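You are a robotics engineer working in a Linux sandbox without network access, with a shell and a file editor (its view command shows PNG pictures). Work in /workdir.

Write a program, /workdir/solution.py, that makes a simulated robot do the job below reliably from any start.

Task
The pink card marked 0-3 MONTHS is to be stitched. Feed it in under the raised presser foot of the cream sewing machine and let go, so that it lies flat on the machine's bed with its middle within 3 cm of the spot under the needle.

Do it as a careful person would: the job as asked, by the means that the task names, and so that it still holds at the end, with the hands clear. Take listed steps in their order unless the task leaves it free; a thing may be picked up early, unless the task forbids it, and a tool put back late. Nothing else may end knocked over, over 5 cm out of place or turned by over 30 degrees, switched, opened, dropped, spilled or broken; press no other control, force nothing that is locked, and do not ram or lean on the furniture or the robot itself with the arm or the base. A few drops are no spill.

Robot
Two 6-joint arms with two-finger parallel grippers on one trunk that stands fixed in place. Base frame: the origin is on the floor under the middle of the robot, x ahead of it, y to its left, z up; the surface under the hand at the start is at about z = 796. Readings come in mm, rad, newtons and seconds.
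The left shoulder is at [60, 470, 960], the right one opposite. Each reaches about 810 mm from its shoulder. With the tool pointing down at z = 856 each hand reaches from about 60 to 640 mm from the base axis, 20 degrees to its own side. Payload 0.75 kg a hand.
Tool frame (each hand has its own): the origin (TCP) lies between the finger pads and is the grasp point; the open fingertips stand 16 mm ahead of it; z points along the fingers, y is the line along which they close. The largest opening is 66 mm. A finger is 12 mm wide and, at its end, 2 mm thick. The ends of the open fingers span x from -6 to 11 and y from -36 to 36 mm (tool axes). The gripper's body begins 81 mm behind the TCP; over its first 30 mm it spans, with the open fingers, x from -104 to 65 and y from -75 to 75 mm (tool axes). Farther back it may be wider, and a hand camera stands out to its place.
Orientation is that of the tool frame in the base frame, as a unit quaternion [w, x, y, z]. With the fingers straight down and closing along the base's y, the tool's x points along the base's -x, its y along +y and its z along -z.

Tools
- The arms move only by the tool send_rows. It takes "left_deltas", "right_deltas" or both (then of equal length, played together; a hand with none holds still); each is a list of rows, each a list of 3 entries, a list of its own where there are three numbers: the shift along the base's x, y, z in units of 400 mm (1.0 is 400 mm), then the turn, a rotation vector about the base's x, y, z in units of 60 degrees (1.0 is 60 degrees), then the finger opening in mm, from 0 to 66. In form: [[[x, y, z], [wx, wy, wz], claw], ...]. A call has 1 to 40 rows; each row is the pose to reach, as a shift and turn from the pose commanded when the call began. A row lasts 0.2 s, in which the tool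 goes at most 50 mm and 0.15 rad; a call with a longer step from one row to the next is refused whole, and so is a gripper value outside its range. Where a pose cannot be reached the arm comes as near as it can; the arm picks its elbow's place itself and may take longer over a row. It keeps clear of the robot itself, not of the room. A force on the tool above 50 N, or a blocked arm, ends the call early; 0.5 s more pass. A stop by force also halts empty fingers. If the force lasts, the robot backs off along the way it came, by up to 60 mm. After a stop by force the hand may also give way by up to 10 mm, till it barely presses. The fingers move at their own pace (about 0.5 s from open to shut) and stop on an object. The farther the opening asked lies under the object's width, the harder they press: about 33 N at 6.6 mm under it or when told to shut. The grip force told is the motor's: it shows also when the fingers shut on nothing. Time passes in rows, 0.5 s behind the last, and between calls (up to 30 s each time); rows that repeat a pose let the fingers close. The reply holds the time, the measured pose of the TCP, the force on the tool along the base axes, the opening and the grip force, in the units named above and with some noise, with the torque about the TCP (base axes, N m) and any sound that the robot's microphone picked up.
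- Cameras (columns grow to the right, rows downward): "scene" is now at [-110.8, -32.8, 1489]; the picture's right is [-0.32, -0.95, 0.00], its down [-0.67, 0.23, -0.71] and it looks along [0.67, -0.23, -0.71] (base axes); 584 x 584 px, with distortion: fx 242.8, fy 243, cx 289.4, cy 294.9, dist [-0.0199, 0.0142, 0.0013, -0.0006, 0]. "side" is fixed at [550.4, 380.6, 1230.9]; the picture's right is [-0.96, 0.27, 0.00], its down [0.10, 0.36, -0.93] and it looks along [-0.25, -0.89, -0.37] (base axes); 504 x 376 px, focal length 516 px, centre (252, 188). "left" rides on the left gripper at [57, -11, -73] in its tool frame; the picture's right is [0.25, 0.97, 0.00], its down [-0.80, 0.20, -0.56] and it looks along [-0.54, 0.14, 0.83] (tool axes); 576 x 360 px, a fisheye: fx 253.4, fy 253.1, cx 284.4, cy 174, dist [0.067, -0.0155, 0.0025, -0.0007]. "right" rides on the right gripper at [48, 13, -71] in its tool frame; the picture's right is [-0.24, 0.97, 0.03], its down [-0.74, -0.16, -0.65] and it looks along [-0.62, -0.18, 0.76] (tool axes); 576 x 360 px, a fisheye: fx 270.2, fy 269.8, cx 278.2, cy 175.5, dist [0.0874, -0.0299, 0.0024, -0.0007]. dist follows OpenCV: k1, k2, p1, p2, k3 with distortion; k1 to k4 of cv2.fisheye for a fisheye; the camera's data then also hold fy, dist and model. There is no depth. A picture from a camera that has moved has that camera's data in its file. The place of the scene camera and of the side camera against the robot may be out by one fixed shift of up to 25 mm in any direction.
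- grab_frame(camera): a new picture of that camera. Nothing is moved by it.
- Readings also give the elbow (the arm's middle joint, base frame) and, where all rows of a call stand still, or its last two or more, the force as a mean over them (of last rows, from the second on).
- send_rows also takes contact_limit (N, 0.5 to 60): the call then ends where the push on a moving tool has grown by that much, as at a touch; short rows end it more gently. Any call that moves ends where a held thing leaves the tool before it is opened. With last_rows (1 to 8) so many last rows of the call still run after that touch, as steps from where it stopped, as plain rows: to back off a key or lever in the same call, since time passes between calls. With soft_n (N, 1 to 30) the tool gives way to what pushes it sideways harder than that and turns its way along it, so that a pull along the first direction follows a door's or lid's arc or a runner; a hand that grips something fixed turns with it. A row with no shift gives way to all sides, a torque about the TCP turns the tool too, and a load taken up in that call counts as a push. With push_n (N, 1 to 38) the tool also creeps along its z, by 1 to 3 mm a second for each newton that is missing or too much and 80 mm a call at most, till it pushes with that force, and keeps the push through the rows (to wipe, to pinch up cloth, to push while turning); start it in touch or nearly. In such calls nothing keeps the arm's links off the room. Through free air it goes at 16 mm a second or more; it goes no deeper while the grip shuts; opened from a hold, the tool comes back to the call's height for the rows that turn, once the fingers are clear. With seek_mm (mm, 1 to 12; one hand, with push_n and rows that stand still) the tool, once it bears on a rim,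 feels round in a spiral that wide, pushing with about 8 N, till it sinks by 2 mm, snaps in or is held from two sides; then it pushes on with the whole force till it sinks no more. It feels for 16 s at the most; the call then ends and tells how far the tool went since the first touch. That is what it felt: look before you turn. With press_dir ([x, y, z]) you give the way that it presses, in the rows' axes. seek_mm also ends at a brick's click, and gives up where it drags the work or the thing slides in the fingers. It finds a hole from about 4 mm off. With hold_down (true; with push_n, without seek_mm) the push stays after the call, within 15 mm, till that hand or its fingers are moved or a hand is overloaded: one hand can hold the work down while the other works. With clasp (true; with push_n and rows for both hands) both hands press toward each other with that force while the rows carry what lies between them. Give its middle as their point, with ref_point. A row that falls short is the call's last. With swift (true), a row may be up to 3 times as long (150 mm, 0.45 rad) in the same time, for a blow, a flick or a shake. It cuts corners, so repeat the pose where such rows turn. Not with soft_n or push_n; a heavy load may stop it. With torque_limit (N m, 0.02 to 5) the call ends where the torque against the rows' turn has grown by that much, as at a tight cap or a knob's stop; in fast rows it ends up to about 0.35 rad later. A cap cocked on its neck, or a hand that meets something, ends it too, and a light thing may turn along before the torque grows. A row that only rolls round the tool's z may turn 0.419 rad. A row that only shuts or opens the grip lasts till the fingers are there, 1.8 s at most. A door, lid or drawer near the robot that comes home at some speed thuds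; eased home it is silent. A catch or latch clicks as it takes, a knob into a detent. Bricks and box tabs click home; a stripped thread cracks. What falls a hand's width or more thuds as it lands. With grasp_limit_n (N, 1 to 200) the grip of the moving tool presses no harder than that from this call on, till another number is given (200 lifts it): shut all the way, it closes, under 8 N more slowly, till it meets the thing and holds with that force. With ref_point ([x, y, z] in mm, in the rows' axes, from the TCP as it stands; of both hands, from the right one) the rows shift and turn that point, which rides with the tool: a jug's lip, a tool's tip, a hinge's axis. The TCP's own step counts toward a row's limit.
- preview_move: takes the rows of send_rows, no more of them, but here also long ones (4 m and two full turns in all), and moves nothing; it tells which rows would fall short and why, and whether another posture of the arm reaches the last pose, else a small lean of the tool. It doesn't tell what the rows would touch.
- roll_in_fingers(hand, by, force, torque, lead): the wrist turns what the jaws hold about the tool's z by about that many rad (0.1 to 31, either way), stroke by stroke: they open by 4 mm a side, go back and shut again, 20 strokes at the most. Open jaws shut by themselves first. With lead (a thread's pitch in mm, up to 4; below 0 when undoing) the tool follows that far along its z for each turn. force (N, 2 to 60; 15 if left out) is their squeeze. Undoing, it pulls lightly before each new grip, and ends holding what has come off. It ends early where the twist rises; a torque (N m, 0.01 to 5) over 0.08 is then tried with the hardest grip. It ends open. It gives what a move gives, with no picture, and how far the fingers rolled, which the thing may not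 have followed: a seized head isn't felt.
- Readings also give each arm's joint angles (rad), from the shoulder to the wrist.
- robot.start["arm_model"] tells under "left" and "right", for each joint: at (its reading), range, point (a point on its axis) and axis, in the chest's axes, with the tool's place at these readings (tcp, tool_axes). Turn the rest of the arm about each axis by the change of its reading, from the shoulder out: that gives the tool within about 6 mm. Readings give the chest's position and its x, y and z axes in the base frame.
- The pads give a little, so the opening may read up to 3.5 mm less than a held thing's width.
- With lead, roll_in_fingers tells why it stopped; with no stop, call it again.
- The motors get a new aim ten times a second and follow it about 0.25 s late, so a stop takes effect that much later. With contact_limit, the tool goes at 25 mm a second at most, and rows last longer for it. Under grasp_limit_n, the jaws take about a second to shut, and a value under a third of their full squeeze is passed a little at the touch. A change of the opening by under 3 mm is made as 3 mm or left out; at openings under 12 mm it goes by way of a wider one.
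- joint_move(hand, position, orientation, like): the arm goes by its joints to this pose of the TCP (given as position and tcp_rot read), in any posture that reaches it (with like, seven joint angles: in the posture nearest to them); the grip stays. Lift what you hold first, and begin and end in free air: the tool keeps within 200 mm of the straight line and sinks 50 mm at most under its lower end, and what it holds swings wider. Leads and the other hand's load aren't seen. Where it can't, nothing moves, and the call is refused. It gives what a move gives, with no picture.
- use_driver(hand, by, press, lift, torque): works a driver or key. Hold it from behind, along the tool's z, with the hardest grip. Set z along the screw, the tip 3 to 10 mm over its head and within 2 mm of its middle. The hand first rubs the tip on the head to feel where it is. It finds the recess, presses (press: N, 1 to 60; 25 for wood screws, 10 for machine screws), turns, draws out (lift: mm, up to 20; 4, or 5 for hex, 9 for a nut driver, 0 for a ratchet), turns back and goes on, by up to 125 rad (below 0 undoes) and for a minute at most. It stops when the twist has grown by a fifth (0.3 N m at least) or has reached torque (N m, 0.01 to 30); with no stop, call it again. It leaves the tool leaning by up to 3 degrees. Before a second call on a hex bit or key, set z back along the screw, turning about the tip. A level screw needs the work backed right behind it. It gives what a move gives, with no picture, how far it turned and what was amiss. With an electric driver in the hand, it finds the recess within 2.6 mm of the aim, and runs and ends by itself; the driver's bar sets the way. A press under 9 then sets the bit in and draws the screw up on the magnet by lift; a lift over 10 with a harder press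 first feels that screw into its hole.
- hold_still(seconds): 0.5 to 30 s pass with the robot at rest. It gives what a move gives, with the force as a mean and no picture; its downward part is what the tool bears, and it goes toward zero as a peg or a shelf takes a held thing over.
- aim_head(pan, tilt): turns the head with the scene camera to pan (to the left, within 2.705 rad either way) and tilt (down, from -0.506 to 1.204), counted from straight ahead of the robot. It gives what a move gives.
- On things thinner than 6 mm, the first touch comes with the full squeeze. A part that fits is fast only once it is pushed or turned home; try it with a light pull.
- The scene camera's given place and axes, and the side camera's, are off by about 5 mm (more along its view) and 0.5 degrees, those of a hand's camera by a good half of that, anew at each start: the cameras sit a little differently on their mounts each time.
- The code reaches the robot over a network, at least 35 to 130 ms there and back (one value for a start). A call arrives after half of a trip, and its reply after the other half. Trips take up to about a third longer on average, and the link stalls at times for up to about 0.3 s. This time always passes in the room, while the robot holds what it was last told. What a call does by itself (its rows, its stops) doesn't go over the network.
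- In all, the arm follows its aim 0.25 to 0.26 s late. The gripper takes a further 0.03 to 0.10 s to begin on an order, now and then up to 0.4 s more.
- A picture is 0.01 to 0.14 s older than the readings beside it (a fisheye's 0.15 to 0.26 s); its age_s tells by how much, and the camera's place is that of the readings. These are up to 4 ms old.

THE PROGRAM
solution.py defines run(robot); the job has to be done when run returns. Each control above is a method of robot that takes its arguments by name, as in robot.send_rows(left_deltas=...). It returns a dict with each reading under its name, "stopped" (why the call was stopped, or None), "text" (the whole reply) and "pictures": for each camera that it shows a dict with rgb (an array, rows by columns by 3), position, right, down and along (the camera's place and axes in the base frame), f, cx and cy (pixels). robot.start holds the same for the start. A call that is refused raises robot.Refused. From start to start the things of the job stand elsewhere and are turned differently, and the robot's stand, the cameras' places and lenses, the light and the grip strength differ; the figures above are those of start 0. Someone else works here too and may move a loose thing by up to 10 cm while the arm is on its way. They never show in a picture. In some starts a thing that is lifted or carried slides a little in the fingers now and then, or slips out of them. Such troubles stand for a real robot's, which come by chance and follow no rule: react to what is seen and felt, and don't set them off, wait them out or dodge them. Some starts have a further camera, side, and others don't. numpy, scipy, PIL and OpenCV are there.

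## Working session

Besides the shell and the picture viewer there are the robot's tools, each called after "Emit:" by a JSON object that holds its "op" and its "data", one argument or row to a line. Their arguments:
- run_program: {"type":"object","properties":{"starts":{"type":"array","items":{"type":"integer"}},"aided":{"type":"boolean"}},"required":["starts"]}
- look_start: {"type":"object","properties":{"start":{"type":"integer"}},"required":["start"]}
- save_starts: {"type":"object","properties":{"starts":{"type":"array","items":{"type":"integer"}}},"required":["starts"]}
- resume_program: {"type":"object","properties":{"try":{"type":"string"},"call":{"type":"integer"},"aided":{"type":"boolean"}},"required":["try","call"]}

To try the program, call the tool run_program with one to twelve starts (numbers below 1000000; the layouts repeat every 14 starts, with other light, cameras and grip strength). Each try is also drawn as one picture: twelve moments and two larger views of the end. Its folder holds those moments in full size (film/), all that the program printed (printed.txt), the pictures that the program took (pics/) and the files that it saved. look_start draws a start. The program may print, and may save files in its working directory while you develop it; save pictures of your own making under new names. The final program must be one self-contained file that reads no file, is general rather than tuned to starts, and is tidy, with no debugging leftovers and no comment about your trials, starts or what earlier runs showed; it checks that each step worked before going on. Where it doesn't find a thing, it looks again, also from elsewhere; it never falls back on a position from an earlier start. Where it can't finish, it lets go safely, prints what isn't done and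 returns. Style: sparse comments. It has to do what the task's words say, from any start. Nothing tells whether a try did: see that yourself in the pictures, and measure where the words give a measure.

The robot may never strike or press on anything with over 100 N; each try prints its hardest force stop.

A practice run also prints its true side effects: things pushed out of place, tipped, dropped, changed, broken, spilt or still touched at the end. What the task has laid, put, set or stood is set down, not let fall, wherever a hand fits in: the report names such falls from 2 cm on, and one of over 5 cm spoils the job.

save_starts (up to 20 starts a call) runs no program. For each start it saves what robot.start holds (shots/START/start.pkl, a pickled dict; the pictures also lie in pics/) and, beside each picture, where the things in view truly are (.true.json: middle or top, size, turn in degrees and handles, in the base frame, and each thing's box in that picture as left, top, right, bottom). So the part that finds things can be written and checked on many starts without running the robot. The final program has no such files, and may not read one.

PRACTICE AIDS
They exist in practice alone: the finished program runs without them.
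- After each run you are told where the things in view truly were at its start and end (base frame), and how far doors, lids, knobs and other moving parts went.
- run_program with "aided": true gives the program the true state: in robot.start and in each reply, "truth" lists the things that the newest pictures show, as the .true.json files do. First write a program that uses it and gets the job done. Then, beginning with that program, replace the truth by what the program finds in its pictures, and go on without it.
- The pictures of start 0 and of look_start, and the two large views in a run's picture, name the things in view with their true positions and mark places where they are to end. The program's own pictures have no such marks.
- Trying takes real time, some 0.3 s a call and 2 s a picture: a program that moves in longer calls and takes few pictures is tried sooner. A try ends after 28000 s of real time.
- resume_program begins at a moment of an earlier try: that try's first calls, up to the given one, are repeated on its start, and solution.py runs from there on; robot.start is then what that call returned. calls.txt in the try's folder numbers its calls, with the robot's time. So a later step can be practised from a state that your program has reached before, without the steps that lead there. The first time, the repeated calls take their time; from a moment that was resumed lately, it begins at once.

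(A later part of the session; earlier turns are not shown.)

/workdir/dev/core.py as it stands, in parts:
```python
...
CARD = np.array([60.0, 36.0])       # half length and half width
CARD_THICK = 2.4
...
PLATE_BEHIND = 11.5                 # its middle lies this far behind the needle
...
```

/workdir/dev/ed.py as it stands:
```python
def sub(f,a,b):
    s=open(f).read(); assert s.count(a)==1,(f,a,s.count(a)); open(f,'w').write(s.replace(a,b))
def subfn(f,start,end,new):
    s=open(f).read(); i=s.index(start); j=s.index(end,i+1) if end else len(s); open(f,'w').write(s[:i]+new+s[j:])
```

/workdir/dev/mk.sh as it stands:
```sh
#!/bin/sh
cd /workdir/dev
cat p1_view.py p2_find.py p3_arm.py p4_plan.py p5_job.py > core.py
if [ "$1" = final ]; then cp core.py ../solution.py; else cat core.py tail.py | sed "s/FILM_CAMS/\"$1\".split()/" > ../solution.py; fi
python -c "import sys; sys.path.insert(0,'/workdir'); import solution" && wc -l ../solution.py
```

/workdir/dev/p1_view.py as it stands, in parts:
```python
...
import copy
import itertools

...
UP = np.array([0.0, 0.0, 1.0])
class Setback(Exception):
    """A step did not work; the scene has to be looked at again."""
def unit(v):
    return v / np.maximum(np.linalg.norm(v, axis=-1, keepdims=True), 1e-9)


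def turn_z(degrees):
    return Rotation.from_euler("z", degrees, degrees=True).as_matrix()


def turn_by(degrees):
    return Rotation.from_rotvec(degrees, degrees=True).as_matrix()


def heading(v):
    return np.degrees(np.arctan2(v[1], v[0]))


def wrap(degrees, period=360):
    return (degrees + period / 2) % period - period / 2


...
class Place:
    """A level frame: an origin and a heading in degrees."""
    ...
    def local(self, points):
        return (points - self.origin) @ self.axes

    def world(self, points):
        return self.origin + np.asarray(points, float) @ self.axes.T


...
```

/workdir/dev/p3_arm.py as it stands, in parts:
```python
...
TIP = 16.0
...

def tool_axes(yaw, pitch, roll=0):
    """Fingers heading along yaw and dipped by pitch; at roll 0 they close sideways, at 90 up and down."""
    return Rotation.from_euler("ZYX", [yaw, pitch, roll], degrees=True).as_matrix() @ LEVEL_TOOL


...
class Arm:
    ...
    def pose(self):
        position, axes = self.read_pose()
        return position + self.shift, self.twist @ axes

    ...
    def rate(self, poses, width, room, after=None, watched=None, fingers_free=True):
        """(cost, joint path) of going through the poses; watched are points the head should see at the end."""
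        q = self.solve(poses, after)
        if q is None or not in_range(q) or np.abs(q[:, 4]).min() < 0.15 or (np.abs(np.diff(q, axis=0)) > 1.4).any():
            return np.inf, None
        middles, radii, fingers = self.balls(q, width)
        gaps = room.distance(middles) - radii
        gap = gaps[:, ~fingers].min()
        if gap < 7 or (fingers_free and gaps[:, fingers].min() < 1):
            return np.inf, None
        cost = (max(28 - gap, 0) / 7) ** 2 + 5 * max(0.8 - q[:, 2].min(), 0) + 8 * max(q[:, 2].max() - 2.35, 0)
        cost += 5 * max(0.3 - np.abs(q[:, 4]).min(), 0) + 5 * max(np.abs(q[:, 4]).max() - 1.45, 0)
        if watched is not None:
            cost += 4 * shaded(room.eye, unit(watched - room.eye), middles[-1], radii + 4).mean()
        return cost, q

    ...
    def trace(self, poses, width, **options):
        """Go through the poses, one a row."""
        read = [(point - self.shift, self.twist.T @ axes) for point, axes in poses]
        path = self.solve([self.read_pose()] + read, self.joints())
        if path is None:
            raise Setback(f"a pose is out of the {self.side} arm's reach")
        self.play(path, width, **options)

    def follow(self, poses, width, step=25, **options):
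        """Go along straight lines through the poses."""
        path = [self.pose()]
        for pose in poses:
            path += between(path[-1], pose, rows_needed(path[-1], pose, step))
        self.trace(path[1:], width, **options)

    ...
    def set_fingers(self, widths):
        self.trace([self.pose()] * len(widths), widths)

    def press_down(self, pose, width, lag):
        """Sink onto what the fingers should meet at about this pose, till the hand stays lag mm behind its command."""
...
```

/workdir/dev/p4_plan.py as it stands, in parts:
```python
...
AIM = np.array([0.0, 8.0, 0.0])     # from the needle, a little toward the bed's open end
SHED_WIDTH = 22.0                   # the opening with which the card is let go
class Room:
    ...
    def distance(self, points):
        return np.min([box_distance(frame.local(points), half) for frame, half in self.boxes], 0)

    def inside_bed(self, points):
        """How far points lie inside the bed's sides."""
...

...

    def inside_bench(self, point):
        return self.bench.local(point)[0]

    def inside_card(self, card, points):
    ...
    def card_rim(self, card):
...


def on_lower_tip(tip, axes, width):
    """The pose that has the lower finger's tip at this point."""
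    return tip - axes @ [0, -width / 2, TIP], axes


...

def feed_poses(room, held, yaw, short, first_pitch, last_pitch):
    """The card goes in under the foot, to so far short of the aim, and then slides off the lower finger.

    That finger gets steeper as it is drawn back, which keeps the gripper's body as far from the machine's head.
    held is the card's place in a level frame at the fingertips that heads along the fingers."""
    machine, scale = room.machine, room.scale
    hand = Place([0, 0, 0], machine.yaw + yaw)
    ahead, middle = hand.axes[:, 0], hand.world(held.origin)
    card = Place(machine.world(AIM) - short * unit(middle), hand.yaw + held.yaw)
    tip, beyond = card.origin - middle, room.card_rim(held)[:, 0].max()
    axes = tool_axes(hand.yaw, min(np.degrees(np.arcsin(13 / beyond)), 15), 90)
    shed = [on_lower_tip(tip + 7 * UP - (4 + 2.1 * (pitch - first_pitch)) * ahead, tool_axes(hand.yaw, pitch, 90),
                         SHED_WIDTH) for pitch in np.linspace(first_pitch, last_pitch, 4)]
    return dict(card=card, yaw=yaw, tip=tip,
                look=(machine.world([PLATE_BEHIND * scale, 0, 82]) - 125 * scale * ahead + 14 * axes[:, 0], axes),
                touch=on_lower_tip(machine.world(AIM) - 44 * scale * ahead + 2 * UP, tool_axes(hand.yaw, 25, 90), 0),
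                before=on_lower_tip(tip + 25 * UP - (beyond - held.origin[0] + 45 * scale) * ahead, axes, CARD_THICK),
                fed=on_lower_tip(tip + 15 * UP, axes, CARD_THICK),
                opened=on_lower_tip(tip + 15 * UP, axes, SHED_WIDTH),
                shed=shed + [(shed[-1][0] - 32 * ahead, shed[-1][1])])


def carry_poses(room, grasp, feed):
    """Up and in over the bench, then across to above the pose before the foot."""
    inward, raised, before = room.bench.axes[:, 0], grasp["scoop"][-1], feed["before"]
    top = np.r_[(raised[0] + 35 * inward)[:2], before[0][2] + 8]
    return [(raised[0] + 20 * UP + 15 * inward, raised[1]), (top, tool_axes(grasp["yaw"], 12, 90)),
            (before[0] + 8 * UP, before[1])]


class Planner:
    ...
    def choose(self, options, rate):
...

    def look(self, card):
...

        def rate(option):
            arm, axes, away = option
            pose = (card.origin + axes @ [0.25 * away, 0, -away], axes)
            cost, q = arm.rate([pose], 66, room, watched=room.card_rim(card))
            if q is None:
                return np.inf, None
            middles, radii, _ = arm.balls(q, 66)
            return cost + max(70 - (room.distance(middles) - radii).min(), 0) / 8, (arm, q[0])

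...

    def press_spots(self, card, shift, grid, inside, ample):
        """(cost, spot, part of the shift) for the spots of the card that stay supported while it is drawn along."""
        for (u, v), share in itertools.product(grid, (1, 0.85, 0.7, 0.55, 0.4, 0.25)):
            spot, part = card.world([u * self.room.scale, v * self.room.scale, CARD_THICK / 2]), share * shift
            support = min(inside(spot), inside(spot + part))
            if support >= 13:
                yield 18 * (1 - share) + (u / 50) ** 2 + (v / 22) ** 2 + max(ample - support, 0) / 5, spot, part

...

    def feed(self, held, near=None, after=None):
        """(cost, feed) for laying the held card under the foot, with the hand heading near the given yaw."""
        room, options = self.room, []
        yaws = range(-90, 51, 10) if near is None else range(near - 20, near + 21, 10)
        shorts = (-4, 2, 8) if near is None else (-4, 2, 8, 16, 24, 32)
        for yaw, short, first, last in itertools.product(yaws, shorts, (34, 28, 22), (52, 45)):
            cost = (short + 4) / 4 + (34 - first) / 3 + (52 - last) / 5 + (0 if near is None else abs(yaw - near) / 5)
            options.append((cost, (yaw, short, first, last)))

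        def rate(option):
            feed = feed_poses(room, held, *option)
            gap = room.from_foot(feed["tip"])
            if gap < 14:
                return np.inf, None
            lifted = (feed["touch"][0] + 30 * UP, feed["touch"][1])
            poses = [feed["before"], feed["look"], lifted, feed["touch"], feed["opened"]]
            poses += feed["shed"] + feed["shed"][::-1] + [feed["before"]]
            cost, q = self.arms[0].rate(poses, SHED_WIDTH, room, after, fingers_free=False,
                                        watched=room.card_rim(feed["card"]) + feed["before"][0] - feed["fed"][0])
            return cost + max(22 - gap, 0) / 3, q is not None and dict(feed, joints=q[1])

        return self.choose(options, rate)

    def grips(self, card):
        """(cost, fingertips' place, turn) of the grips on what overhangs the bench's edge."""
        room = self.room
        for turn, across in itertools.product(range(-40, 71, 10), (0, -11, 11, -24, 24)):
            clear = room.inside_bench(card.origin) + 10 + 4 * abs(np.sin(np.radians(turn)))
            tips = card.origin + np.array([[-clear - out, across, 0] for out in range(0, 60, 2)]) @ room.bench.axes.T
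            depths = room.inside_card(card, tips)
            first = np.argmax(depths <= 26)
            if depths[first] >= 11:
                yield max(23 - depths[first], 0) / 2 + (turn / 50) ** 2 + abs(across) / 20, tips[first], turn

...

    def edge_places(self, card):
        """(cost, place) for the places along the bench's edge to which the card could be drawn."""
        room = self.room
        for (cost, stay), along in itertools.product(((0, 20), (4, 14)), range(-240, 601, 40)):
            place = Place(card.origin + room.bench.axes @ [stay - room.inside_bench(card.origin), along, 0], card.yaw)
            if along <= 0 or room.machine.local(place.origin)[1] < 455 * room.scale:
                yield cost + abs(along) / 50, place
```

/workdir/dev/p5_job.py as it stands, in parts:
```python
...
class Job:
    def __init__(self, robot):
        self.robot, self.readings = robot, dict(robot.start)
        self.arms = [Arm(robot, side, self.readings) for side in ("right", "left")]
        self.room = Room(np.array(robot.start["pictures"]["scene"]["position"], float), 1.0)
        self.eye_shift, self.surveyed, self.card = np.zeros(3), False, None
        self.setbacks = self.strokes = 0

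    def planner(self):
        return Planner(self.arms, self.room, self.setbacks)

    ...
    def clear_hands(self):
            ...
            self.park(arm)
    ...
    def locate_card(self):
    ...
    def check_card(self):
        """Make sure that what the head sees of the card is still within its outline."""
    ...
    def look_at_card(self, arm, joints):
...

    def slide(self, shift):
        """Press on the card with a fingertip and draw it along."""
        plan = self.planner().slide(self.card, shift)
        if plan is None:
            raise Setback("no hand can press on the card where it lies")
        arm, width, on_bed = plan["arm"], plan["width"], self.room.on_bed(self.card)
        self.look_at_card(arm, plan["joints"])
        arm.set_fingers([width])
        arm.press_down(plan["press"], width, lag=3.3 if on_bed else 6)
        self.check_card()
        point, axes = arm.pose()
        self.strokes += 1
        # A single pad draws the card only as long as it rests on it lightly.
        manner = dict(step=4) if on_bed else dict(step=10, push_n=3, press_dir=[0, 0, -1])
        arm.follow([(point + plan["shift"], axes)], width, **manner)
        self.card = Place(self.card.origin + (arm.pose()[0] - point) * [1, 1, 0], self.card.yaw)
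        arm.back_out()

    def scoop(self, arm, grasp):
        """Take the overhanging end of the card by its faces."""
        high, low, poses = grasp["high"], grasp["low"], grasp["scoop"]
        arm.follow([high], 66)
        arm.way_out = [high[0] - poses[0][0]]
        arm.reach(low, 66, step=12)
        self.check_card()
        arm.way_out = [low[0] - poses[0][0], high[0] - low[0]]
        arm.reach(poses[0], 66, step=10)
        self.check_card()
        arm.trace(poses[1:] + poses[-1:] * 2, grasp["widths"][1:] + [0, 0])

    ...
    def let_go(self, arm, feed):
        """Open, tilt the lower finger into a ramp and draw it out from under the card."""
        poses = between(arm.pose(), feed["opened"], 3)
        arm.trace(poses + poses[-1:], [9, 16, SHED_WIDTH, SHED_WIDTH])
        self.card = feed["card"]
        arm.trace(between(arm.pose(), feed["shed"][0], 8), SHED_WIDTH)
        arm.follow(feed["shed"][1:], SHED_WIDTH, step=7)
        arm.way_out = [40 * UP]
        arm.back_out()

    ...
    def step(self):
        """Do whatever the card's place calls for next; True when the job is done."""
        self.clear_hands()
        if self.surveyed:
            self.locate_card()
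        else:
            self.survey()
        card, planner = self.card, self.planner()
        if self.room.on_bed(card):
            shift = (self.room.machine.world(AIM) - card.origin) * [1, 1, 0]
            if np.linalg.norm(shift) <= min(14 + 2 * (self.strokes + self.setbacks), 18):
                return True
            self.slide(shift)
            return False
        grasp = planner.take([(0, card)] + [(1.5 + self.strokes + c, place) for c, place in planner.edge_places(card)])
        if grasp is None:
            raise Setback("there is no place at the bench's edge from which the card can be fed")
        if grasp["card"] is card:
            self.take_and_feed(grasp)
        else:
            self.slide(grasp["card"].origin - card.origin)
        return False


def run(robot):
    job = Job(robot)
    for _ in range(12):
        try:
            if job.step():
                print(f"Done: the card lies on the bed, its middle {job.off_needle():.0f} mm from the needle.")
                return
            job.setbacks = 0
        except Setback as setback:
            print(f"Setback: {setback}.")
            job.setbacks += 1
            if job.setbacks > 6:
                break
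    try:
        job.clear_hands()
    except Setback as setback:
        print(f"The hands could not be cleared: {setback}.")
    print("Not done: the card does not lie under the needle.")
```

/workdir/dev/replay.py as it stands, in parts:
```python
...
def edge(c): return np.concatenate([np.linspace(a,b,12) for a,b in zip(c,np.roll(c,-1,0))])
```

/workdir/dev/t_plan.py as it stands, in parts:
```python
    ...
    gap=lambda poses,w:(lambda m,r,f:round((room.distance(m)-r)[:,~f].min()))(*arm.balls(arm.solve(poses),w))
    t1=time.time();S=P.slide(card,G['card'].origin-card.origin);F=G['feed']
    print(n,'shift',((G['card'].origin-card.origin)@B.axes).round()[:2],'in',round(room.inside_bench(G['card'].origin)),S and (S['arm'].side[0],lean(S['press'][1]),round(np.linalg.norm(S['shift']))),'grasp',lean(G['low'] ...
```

```bash
cd /workdir/dev; python - <<'EOF'
from ed import *
subfn('p4_plan.py','def feed_poses','def carry_poses','''def shed_poses(room, tip, yaw, pitch):
    """Poses and openings that draw the lower finger out from under the card.

    It gets steeper as it comes clear of the machine's head, so that the card slides off it; past the bed's side it
    sinks, which sets down a card that still clings to its pad."""
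    backs = np.arange(0.0, 240, 6)
    tips = tip - np.outer(backs + 4, turn_z(yaw)[:, 0])
    past = backs - backs[np.argmax(room.inside_bed(tips) < -7)]
    sinks, pitches = np.clip(1.4 * past[past < 56], 0, 28), np.minimum(pitch + backs / 2.1, 42)
    widths = SHED_WIDTH + 1.2 * sinks
    return [on_lower_tip(point + (7 - sink) * UP, tool_axes(yaw, dip, 90), width)
            for point, sink, dip, width in zip(tips, sinks, pitches, widths)], widths


def feed_poses(room, held, yaw, short, pitch):
    """The card goes in under the foot, to so far short of the aim; the hand begins to leave it at this pitch.

    held is the card's place in a level frame at the fingertips that heads along the fingers."""
    machine, scale = room.machine, room.scale
    hand = Place([0, 0, 0], machine.yaw + yaw)
    ahead, middle = hand.axes[:, 0], hand.world(held.origin)
    card = Place(machine.world(AIM) - short * unit(middle), hand.yaw + held.yaw)
    tip, beyond = card.origin - middle, room.card_rim(held)[:, 0].max()
    axes = tool_axes(hand.yaw, min(np.degrees(np.arcsin(13 / beyond)), 15), 90)
    shed, widths = shed_poses(room, tip, hand.yaw, pitch)
    return dict(card=card, yaw=yaw, tip=tip, shed=shed, widths=widths,
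                look=(machine.world([PLATE_BEHIND * scale, 0, 82]) - 125 * scale * ahead + 14 * axes[:, 0], axes),
                touch=on_lower_tip(machine.world(AIM) - 44 * scale * ahead + 2 * UP, tool_axes(hand.yaw, 25, 90), 0),
                before=on_lower_tip(tip + 25 * UP - (beyond - held.origin[0] + 45 * scale) * ahead, axes, CARD_THICK),
                fed=on_lower_tip(tip + 15 * UP, axes, CARD_THICK),
                opened=on_lower_tip(tip + 15 * UP, axes, SHED_WIDTH))


''')
subfn('p4_plan.py','        for yaw, short, first, last','        def rate(option):\n            feed','''        for yaw, short, pitch in itertools.product(yaws, shorts, (34, 28, 22)):
            cost = (short + 4) / 4 + (34 - pitch) / 3 + (0 if near is None else abs(yaw - near) / 5)
            options.append((cost, (yaw, short, pitch)))

''')
sub('p4_plan.py','''feed["shed"] + feed["shed"][::-1] + [feed["before"]]''','''feed["shed"][::3] + feed["shed"][::-3] + [feed["before"]]''')
sub('p5_job.py','''arm.follow(feed["shed"][1:], SHED_WIDTH, step=7)''','''arm.trace(feed["shed"], feed["widths"])''')
subfn('p4_plan.py','    def press_spots','    def feed(self','''    def drags(self, card, goal, follows):
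        """(cost, spot, stroke, end place) for pressing on the card's face, which follows by that share."""
        room, shift = self.room, (goal.origin - card.origin) * [1, 1, 0]
        if room.on_bed(card):
            grid, inside, ample = (range(-50, 51, 5), range(-27, 28, 6)), room.inside_bed, 20
        else:
            grid, inside, ample = ((-40, -25, -12, 0, 12, 25, 40), (-14, 0, 14)), room.inside_bench, 32
        for u, v, share in itertools.product(*grid, (1, 0.85, 0.7, 0.55, 0.4, 0.25)):
            spot, stroke = card.world([u * room.scale, v * room.scale, CARD_THICK / 2]), share * shift
            support = min(inside(spot), inside(spot + stroke))
            if support >= 13:
                cost = (u / 50) ** 2 + (v / 22) ** 2 + max(ample - support, 0) / 5
                yield cost, spot, stroke, Place(card.origin + follows * stroke, card.yaw)

    def shoves(self, card, goal):
        """(cost, spot, stroke, end place) for setting a fingertip down beside the card and pushing its edge."""
        room, half = self.room, np.r_[CARD * self.room.scale, 0]
        inside = room.inside_bed if room.on_bed(card) else room.inside_bench
        for side, offset, slant in itertools.product(range(0, 360, 90), np.linspace(-0.7, 0.7, 7), range(-24, 25, 12)):
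            contact, way = turn_z(side) @ [-1, offset, 0] * half, turn_z(card.yaw + side + slant)[:, 0]
            start, end, ends = card.world(contact), card, []
            for length in range(3, 121, 3):
                yaw = end.yaw + np.degrees(3 * np.cross(end.axes @ contact, way)[2] / (contact @ contact + half @ half))
                end = Place(start + length * way - turn_z(yaw) @ contact, yaw)
                strays = end.origin + np.outer([-0.3 * length, 0.3 * length], np.cross(UP, way))
                if abs(card.yaw + slant - yaw) > 35 or inside(strays).min() < 13:
                    break
                ends.append((apart(end, goal), length, end))
            if ends:
                _, length, end = min(ends)
                spot, stroke = start - 15 * way - CARD_THICK / 2 * UP, (length + 13) * way
                if inside(np.array([spot, spot + stroke])).min() > 13 and not room.in_the_way(end):
                    yield 2 + offset ** 2 + (slant / 30) ** 2, spot, stroke, end

    def tip_leans(self, arm, card, on_face):
        """(cost, tool axes, axes for the look before, touching point, opening) for working with the shut tips."""
        if self.room.on_bed(card):
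            for yaw, pitch in itertools.product(range(-105, 46, 15), (28, 36, 45)):
                axes = tool_axes(self.room.machine.yaw + yaw, pitch, 90)
                yield (45 - pitch) / 8, axes, axes, [0, -2, TIP], 0
            return
        ahead = heading(card.origin - arm.shoulder)
        for turn, pitch in itertools.product(range(-40, 41, 20), (36, 43, 50, 58, 66, 73, 80)):
            yield (abs(turn) / 60 + abs(pitch - (73 if on_face else 58)) / 9, tool_axes(ahead + turn, pitch),
                   tool_axes(ahead + turn, np.clip(pitch, 48, 66)), [11, 0, TIP], 0)

    def pad_leans(self):
        """The same for pressing with the upper finger's pad, while the lower finger hangs beside the bed."""
        for yaw, pitch in itertools.product(range(-105, 46, 15), (38, 45, 52)):
            axes = tool_axes(self.room.machine.yaw + yaw, pitch, 90)
            yield abs(pitch - 47) / 4 + (wrap(yaw, 90) / 30) ** 2, axes, axes, [0, 33, TIP], 66

    def slide(self, card, goal, follows):
        """A stroke that takes the card toward the goal, or None."""
        room, options = self.room, []
        for on_face, strokes in ((True, self.drags(card, goal, follows)), (False, self.shoves(card, goal))):
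            strokes = [(cost + 18 * apart(end, goal) / apart(card, goal), spot, stroke, end)
                       for cost, spot, stroke, end in strokes if apart(end, goal) < 0.97 * apart(card, goal)]
            for arm in self.arms:
                if np.linalg.norm(card.origin - arm.shoulder) > 860:
                    continue
                leans = list(self.pad_leans() if on_face and room.on_bed(card) else self.tip_leans(arm, card, on_face))
                options += [(stroke[0] + lean[0] + 3 * (arm.side == "left"), (arm, on_face, *stroke[1:], *lean[1:]))
                            for stroke in strokes for lean in leans]

        def rate(option):
            arm, on_face, spot, stroke, end, axes, looking, touching, width = option
            lower_tip = spot + np.array([[-7, -width, 0], [7, -width, 0]]) @ axes.T
            if width and room.inside_bed(np.vstack([lower_tip, lower_tip + stroke])).max() > -8:
                return np.inf, None
            look = spot + looking @ [22, -15, -115] if room.on_bed(card) else card.origin + looking @ [12, 0, -110]
            press = spot - axes @ touching
            points = [press + 20 * UP, press + stroke + 30 * UP, press + stroke, press + stroke / 2, press]
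            cost, q = arm.rate([(look, looking)] + [(point, axes) for point in points], width, room,
                               watched=room.card_rim(card))
            return cost, q is not None and dict(arm=arm, joints=q[0], press=(press, axes), width=width,
                                                stroke=stroke, end=end, on_face=on_face)

        return self.choose(options, rate)[1]

''')
subfn('p4_plan.py','    def edge_places',None,'''    def edge_places(self, card):
        """(cost, place) for the places along the bench's edge to which the card could be slid."""
        room = self.room
        askew = wrap(card.yaw - room.bench.yaw, 180)
        turns = [(0, 0)] + [(2 + abs(askew) / 20, -askew)] * bool(abs(askew) > 15)
        for (cost, stay), (more, turn), along in itertools.product(((0, 20), (4, 14)), turns, range(-240, 601, 40)):
            shift = room.bench.axes @ [stay - room.inside_bench(card.origin), along, 0]
            place = Place(card.origin + shift, card.yaw + turn)
            if along <= 0 or room.machine.local(place.origin)[1] < 455 * room.scale:
                yield cost + more + abs(along) / 50, place

    def way_to_edge(self, card, place, follows):
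        """The next goal on the way to that place: a card that has to be pushed along or turned keeps off the edge."""
        bench = self.room.bench
        along, turn = abs((place.origin - card.origin) @ bench.axes[:, 1]), abs(wrap(place.yaw - card.yaw, 180))
        if turn > 15 or (follows < 0.6 and along > 30):
            return Place(place.origin + 45 * bench.axes[:, 0], place.yaw)
        return place
''')
sub('p4_plan.py','''        return self.bench.local(point)[0]
''','''        return self.bench.local(points)[..., 0]
''')
sub('p4_plan.py','def inside_bench(self, point)','def inside_bench(self, points)')
sub('p4_plan.py','''

def on_lower_tip''','''
    def in_the_way(self, card):
        """Whether something stands where the card would lie."""
        return self.distance(self.card_rim(card) + 8 * UP).min() < 0


def apart(a, b):
    """How far two places of the card are from each other, with a degree counted as a little under a millimetre."""
    return np.linalg.norm([*(a.origin - b.origin)[:2], 0.8 * wrap(a.yaw - b.yaw, 180) * (a.firm and b.firm)])


def on_lower_tip''')
sub('p4_plan.py','''def apart(a, b):
    """How far two places of the card are from each other, with a degree counted as a little under a millimetre."""
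    return np.linalg.norm([*(a.origin - b.origin)[:2], 0.8 * wrap(a.yaw - b.yaw, 180) * (a.firm and b.firm)])


''','')
sub('p4_plan.py','''.min() < 0

''','''.min() < 0

    def apart(self, card, goal):
        """How far the card is from the goal; on the bench its heading counts too."""
        turn = 0 if self.on_bed(goal) else wrap(card.yaw - goal.yaw, 180)
        return np.linalg.norm([*(card.origin - goal.origin)[:2], 1.5 * turn])

''')
s=open('p4_plan.py').read().replace('apart(end, goal)','room.apart(end, goal)').replace(' apart(card, goal)',' room.apart(card, goal)'); open('p4_plan.py','w').write(s)
subfn('p5_job.py','    def slide','    def scoop','''    def slide(self, goal):
        """Move the card toward the goal with one stroke of a fingertip, and see how far it went."""
        room, before, on_bed = self.room, self.card, self.room.on_bed(self.card)
        plan = self.planner().slide(before, goal, self.follows[on_bed])
        if plan is None:
            raise Setback("no hand can slide the card from where it lies")
        arm, width, stroke = plan["arm"], plan["width"], plan["stroke"]
        self.look_at_card(arm, plan["joints"])
        arm.set_fingers([width])
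        arm.press_down(plan["press"], width, lag=3.3 if on_bed else 6)
        self.check_card()
        point, axes = arm.pose()
        self.strokes += 1
        # A single pad draws the card only as long as it rests on it lightly.
        manner = dict(step=4) if on_bed else dict(step=10, push_n=3, press_dir=[0, 0, -1])
        arm.follow([(point + stroke, axes)], width, **manner)
        self.card = plan["end"]
        self.clear_hands()
        self.locate_card()
        if plan["on_face"]:
            self.follows[on_bed] = np.clip((self.card.origin - before.origin) @ stroke / (stroke @ stroke), 0.2, 1)
        if room.apart(self.card, plan["end"]) > 0.7 * room.apart(before, plan["end"]):
            raise Setback("the card did not follow the finger")

''')
sub('p5_job.py','''        self.setbacks = self.strokes = 0
''','''        self.setbacks = self.strokes = 0
        self.follows = {False: 1.0, True: 1.0}      # how well the card goes with a finger on its face, off and on the bed
''')
subfn('p5_job.py','            shift = (self.room.machine.world(AIM)','        grasp = planner.take','''            goal = Place(self.room.machine.world(AIM), card.yaw)
            if self.room.apart(card, goal) <= min(14 + 2 * (self.strokes + self.setbacks), 18):
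                return True
            self.slide(goal)
            return False
''')
sub('p5_job.py','self.slide(grasp["card"].origin - card.origin)','self.slide(planner.way_to_edge(card, grasp["card"], self.follows[False]))')
sub('p5_job.py','1.5 + self.strokes + c','1.5 + 0.3 * self.strokes + c')
sub('p5_job.py','for _ in range(12):','for _ in range(20):')
sub('p4_plan.py','if depths[first] >= 11:','if depths[first] >= 13:')
subfn('p1_view.py','def turn_z','def turn_by','''def turn_z(degrees):
    cos, sin = np.cos(np.radians(degrees)), np.sin(np.radians(degrees))
    return np.array([[cos, -sin, 0], [sin, cos, 0], [0, 0, 1]])


''')
sub('p3_arm.py','def tool_axes','@functools.lru_cache(maxsize=None)\ndef tool_axes')
sub('p1_view.py','import itertools','import functools\nimport itertools')
sub('t_plan.py',"S=P.slide(card,G['card'].origin-card.origin)","S=P.slide(card,P.way_to_edge(card,G['card'],.2),.2)")
sub('t_plan.py',"S['shift']","S['stroke']")
sub('t_plan.py',"for p in F['shed']]","for p in F['shed'][::4]]")
EOF
./mk.sh ""; python t_plan.py 0 1 2 3 4 5 6 7 8 9 10 11 12 13
```

```text
1443 ../solution.pyTraceback (most recent call last):
  File "/workdir/dev/t_plan.py", line 18, in <module>
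    print(n,'shift',((G['card'].origin-card.origin)@B.axes).round()[:2],'in',round(room.inside_bench(G['card'].origin)),S and (S['arm'].side[0],lean(S['press'][1]),round(np.linalg.norm(S['stroke']))),'grasp',lean(G['low'][1]),gap([G['low'],G['scoop'][0]],66),G['held'].origin[:2].round(),'feed',lean(F['shed'][0][1]),lean(F['shed'][-1][1])[1],M.local(F['card'].origin)[:2].round(),M.local(F['tip'])[:2].round(),[gap([p],22) for p in F['shed'][::4]],G['joints'][3:].round(1),F['joints'][3:].round(1),arm.solve(F['shed'],F['joints'])[-1,3:].round(1),'%.1f %.1f'%(t1-t,time.time()-t1))
                                                                             ~~~~~^^^^^^^^^^^^^^^^^^^^^^^^^^^^^^^^^^^^^
TypeError: type numpy.ndarray doesn't define __round__ method
```

```bash
cd /workdir/dev; sed -i "s/round(room.inside_bench(G\['card'\].origin))/round(float(room.inside_bench(G['card'].origin)))/" t_plan.py; grep -n "def shoves\|def shed_poses\|def way_to_edge\|def apart" p4_plan.py; ./mk.sh ""; (python t_plan.py 0 1 2 3 4 5 6 > /tmp/a.txt 2>&1 & python t_plan.py 7 8 9 10 11 12 13 > /tmp/b.txt 2>&1; wait); cat /tmp/a.txt /tmp/b.txt
```

```text
68:    def apart(self, card, goal):
95:def shed_poses(room, tip, yaw, pitch):
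178:    def shoves(self, card, goal):
316:    def way_to_edge(self, card, place, follows):
1443 ../solution.py
0 shift [-27. 200.] in 20 ('r', (90, 58), 133) grasp (70, 26) 17 [ 22. -28.] feed (-50, 28) 42 [ 2. 16.] [ 9. 51.] [15, 15, 21, 36] [-0.2 -0.5  1.7] [ 1.8 -1.6  0.8] [ 2.2 -1.2  0.6] 3.0 0.3
1 shift [-151.   -0.] in 20 ('r', (40, 50), 106) grasp (0, 15) 24 [36.  0.] feed (-20, 22) 42 [-2.  9.] [-36.  21.] [22, 23, 25, 26, 28] [ 1.1 -0.9  1. ] [ 1.2 -0.8  0.6] [ 2.3 -0.6 -0.4] 14.9 1.0
2 shift [-202.  200.] in 20 ('r', (35, 58), 133) grasp (70, 20) 25 [ 22. -28.] feed (-50, 28) 42 [ 2. 16.] [ 9. 51.] [15, 14, 21, 38] [-0.1 -0.7  1.6] [ 1.8 -1.6  0.8] [ 2.2 -1.2  0.6] 3.2 0.4
3 shift [-46.  80.] in 20 ('r', (41, 58), 94) grasp (10, 10) 33 [42.  4.] feed (-20, 22) 42 [-2.  9.] [-43.  19.] [23, 24, 26, 41, 61] [ 1.7 -1.4  0.8] [ 1.4 -1.2  0.6] [ 2.1 -0.9  0.1] 18.8 0.3
4 shift [-106.   -0.] in 20 ('l', (-72, 43), 118) grasp (60, 20) 23 [ 26. -23.] feed (0, 22) 42 [3. 5.] [-23.  29.] [20, 21, 26, 40, 48] [-0.2 -0.7  1.7] [ 0.8 -1.   1.2] [ 1.6 -0.5  0.5] 6.3 0.8
5 shift [-124.    0.] in 20 ('l', (-44, 58), 133) grasp (30, 10) 22 [ 42. -11.] feed (10, 28) 42 [4. 8.] [-39.  12.] [24, 24, 37, 39, 43] [ 1.2 -0.9  0.8] [ 1.  -0.7  0.8] [ 2.3 -0.6 -0.4] 5.3 0.3
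6 shift [-121.   -0.] in 20 ('l', (-57, 58), 133) grasp (40, 15) 47 [ 33. -27.] feed (10, 22) 42 [3. 6.] [-33.  27.] [22, 23, 28, 42, 58] [ 1.4 -1.   0.7] [ 1.3 -1.   0.6] [ 2.2 -0.8 -0.1] 6.8 0.4
7 shift [-187.   -0.] in 20 ('r', (40, 50), 133) grasp (10, 10) 34 [42. -7.] feed (-10, 22) 42 [4. 7.] [-36.  21.] [21, 22, 27, 39, 59] [ 1.6 -1.3  0.7] [ 1.3 -1.   0.7] [ 2.2 -0.8 -0.1] 11.8 0.6
8 shift [-37.   0.] in 20 ('r', (56, 58), 49) grasp (70, 33) 22 [ 22. -28.] feed (10, 22) 42 [3. 5.] [-23.  29.] [21, 21, 27, 41, 54] [-0.8 -0.4  2.1] [ 0.8 -1.   1.2] [ 1.4 -0.5  0.6] 3.7 0.3
9 shift [-174.   80.] in 20 ('r', (1, 58), 133) grasp (0, 26) 21 [36.  0.] feed (-20, 22) 42 [-2.  9.] [-36.  21.] [22, 23, 25, 40, 55] [ 1.7 -1.1  0.7] [ 1. -1.  1.] [ 1.8 -0.5  0.3] 17.7 0.4
10 shift [-174.   -0.] in 20 ('r', (29, 58), 133) grasp (40, 15) 53 [ 40. -19.] feed (0, 22) 42 [4. 6.] [-36.  25.] [23, 23, 29, 41, 61] [ 1.4 -1.   0.7] [ 1.4 -1.2  0.5] [ 2.2 -0.9 -0. ] 9.2 0.4
11 shift [-203. -240.] in 20 ('r', (8, 58), 133) grasp (20, 10) 52 [45. -4.] feed (10, 28) 42 [4. 8.] [-41.   5.] [24, 24, 39, 55, 58] [ 1.3  1.6 -0.8] [ 1.8  1.  -0.6] [0.9 0.8 0.2] 14.1 0.4
12 shift [-35.  40.] in 20 ('r', (55, 58), 55) grasp (70, 20) 27 [ 22. -28.] feed (10, 22) 42 [3. 5.] [-23.  29.] [19, 20, 25, 39, 53] [-0.5 -0.7  1.8] [ 0.9 -0.9  1.1] [ 1.8 -0.5  0.3] 5.7 0.3
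13 shift [-147.    0.] in 20 ('r', (43, 50), 133) grasp (0, 20) 26 [36.  0.] feed (-10, 28) 42 [-8.  9.] [-43.  16.] [24, 24, 32, 40] [ 1.3 -1.   1. ] [ 0.6 -0.8  1.2] [ 1.8 -0.3  0. ] 18.2 0.4
```

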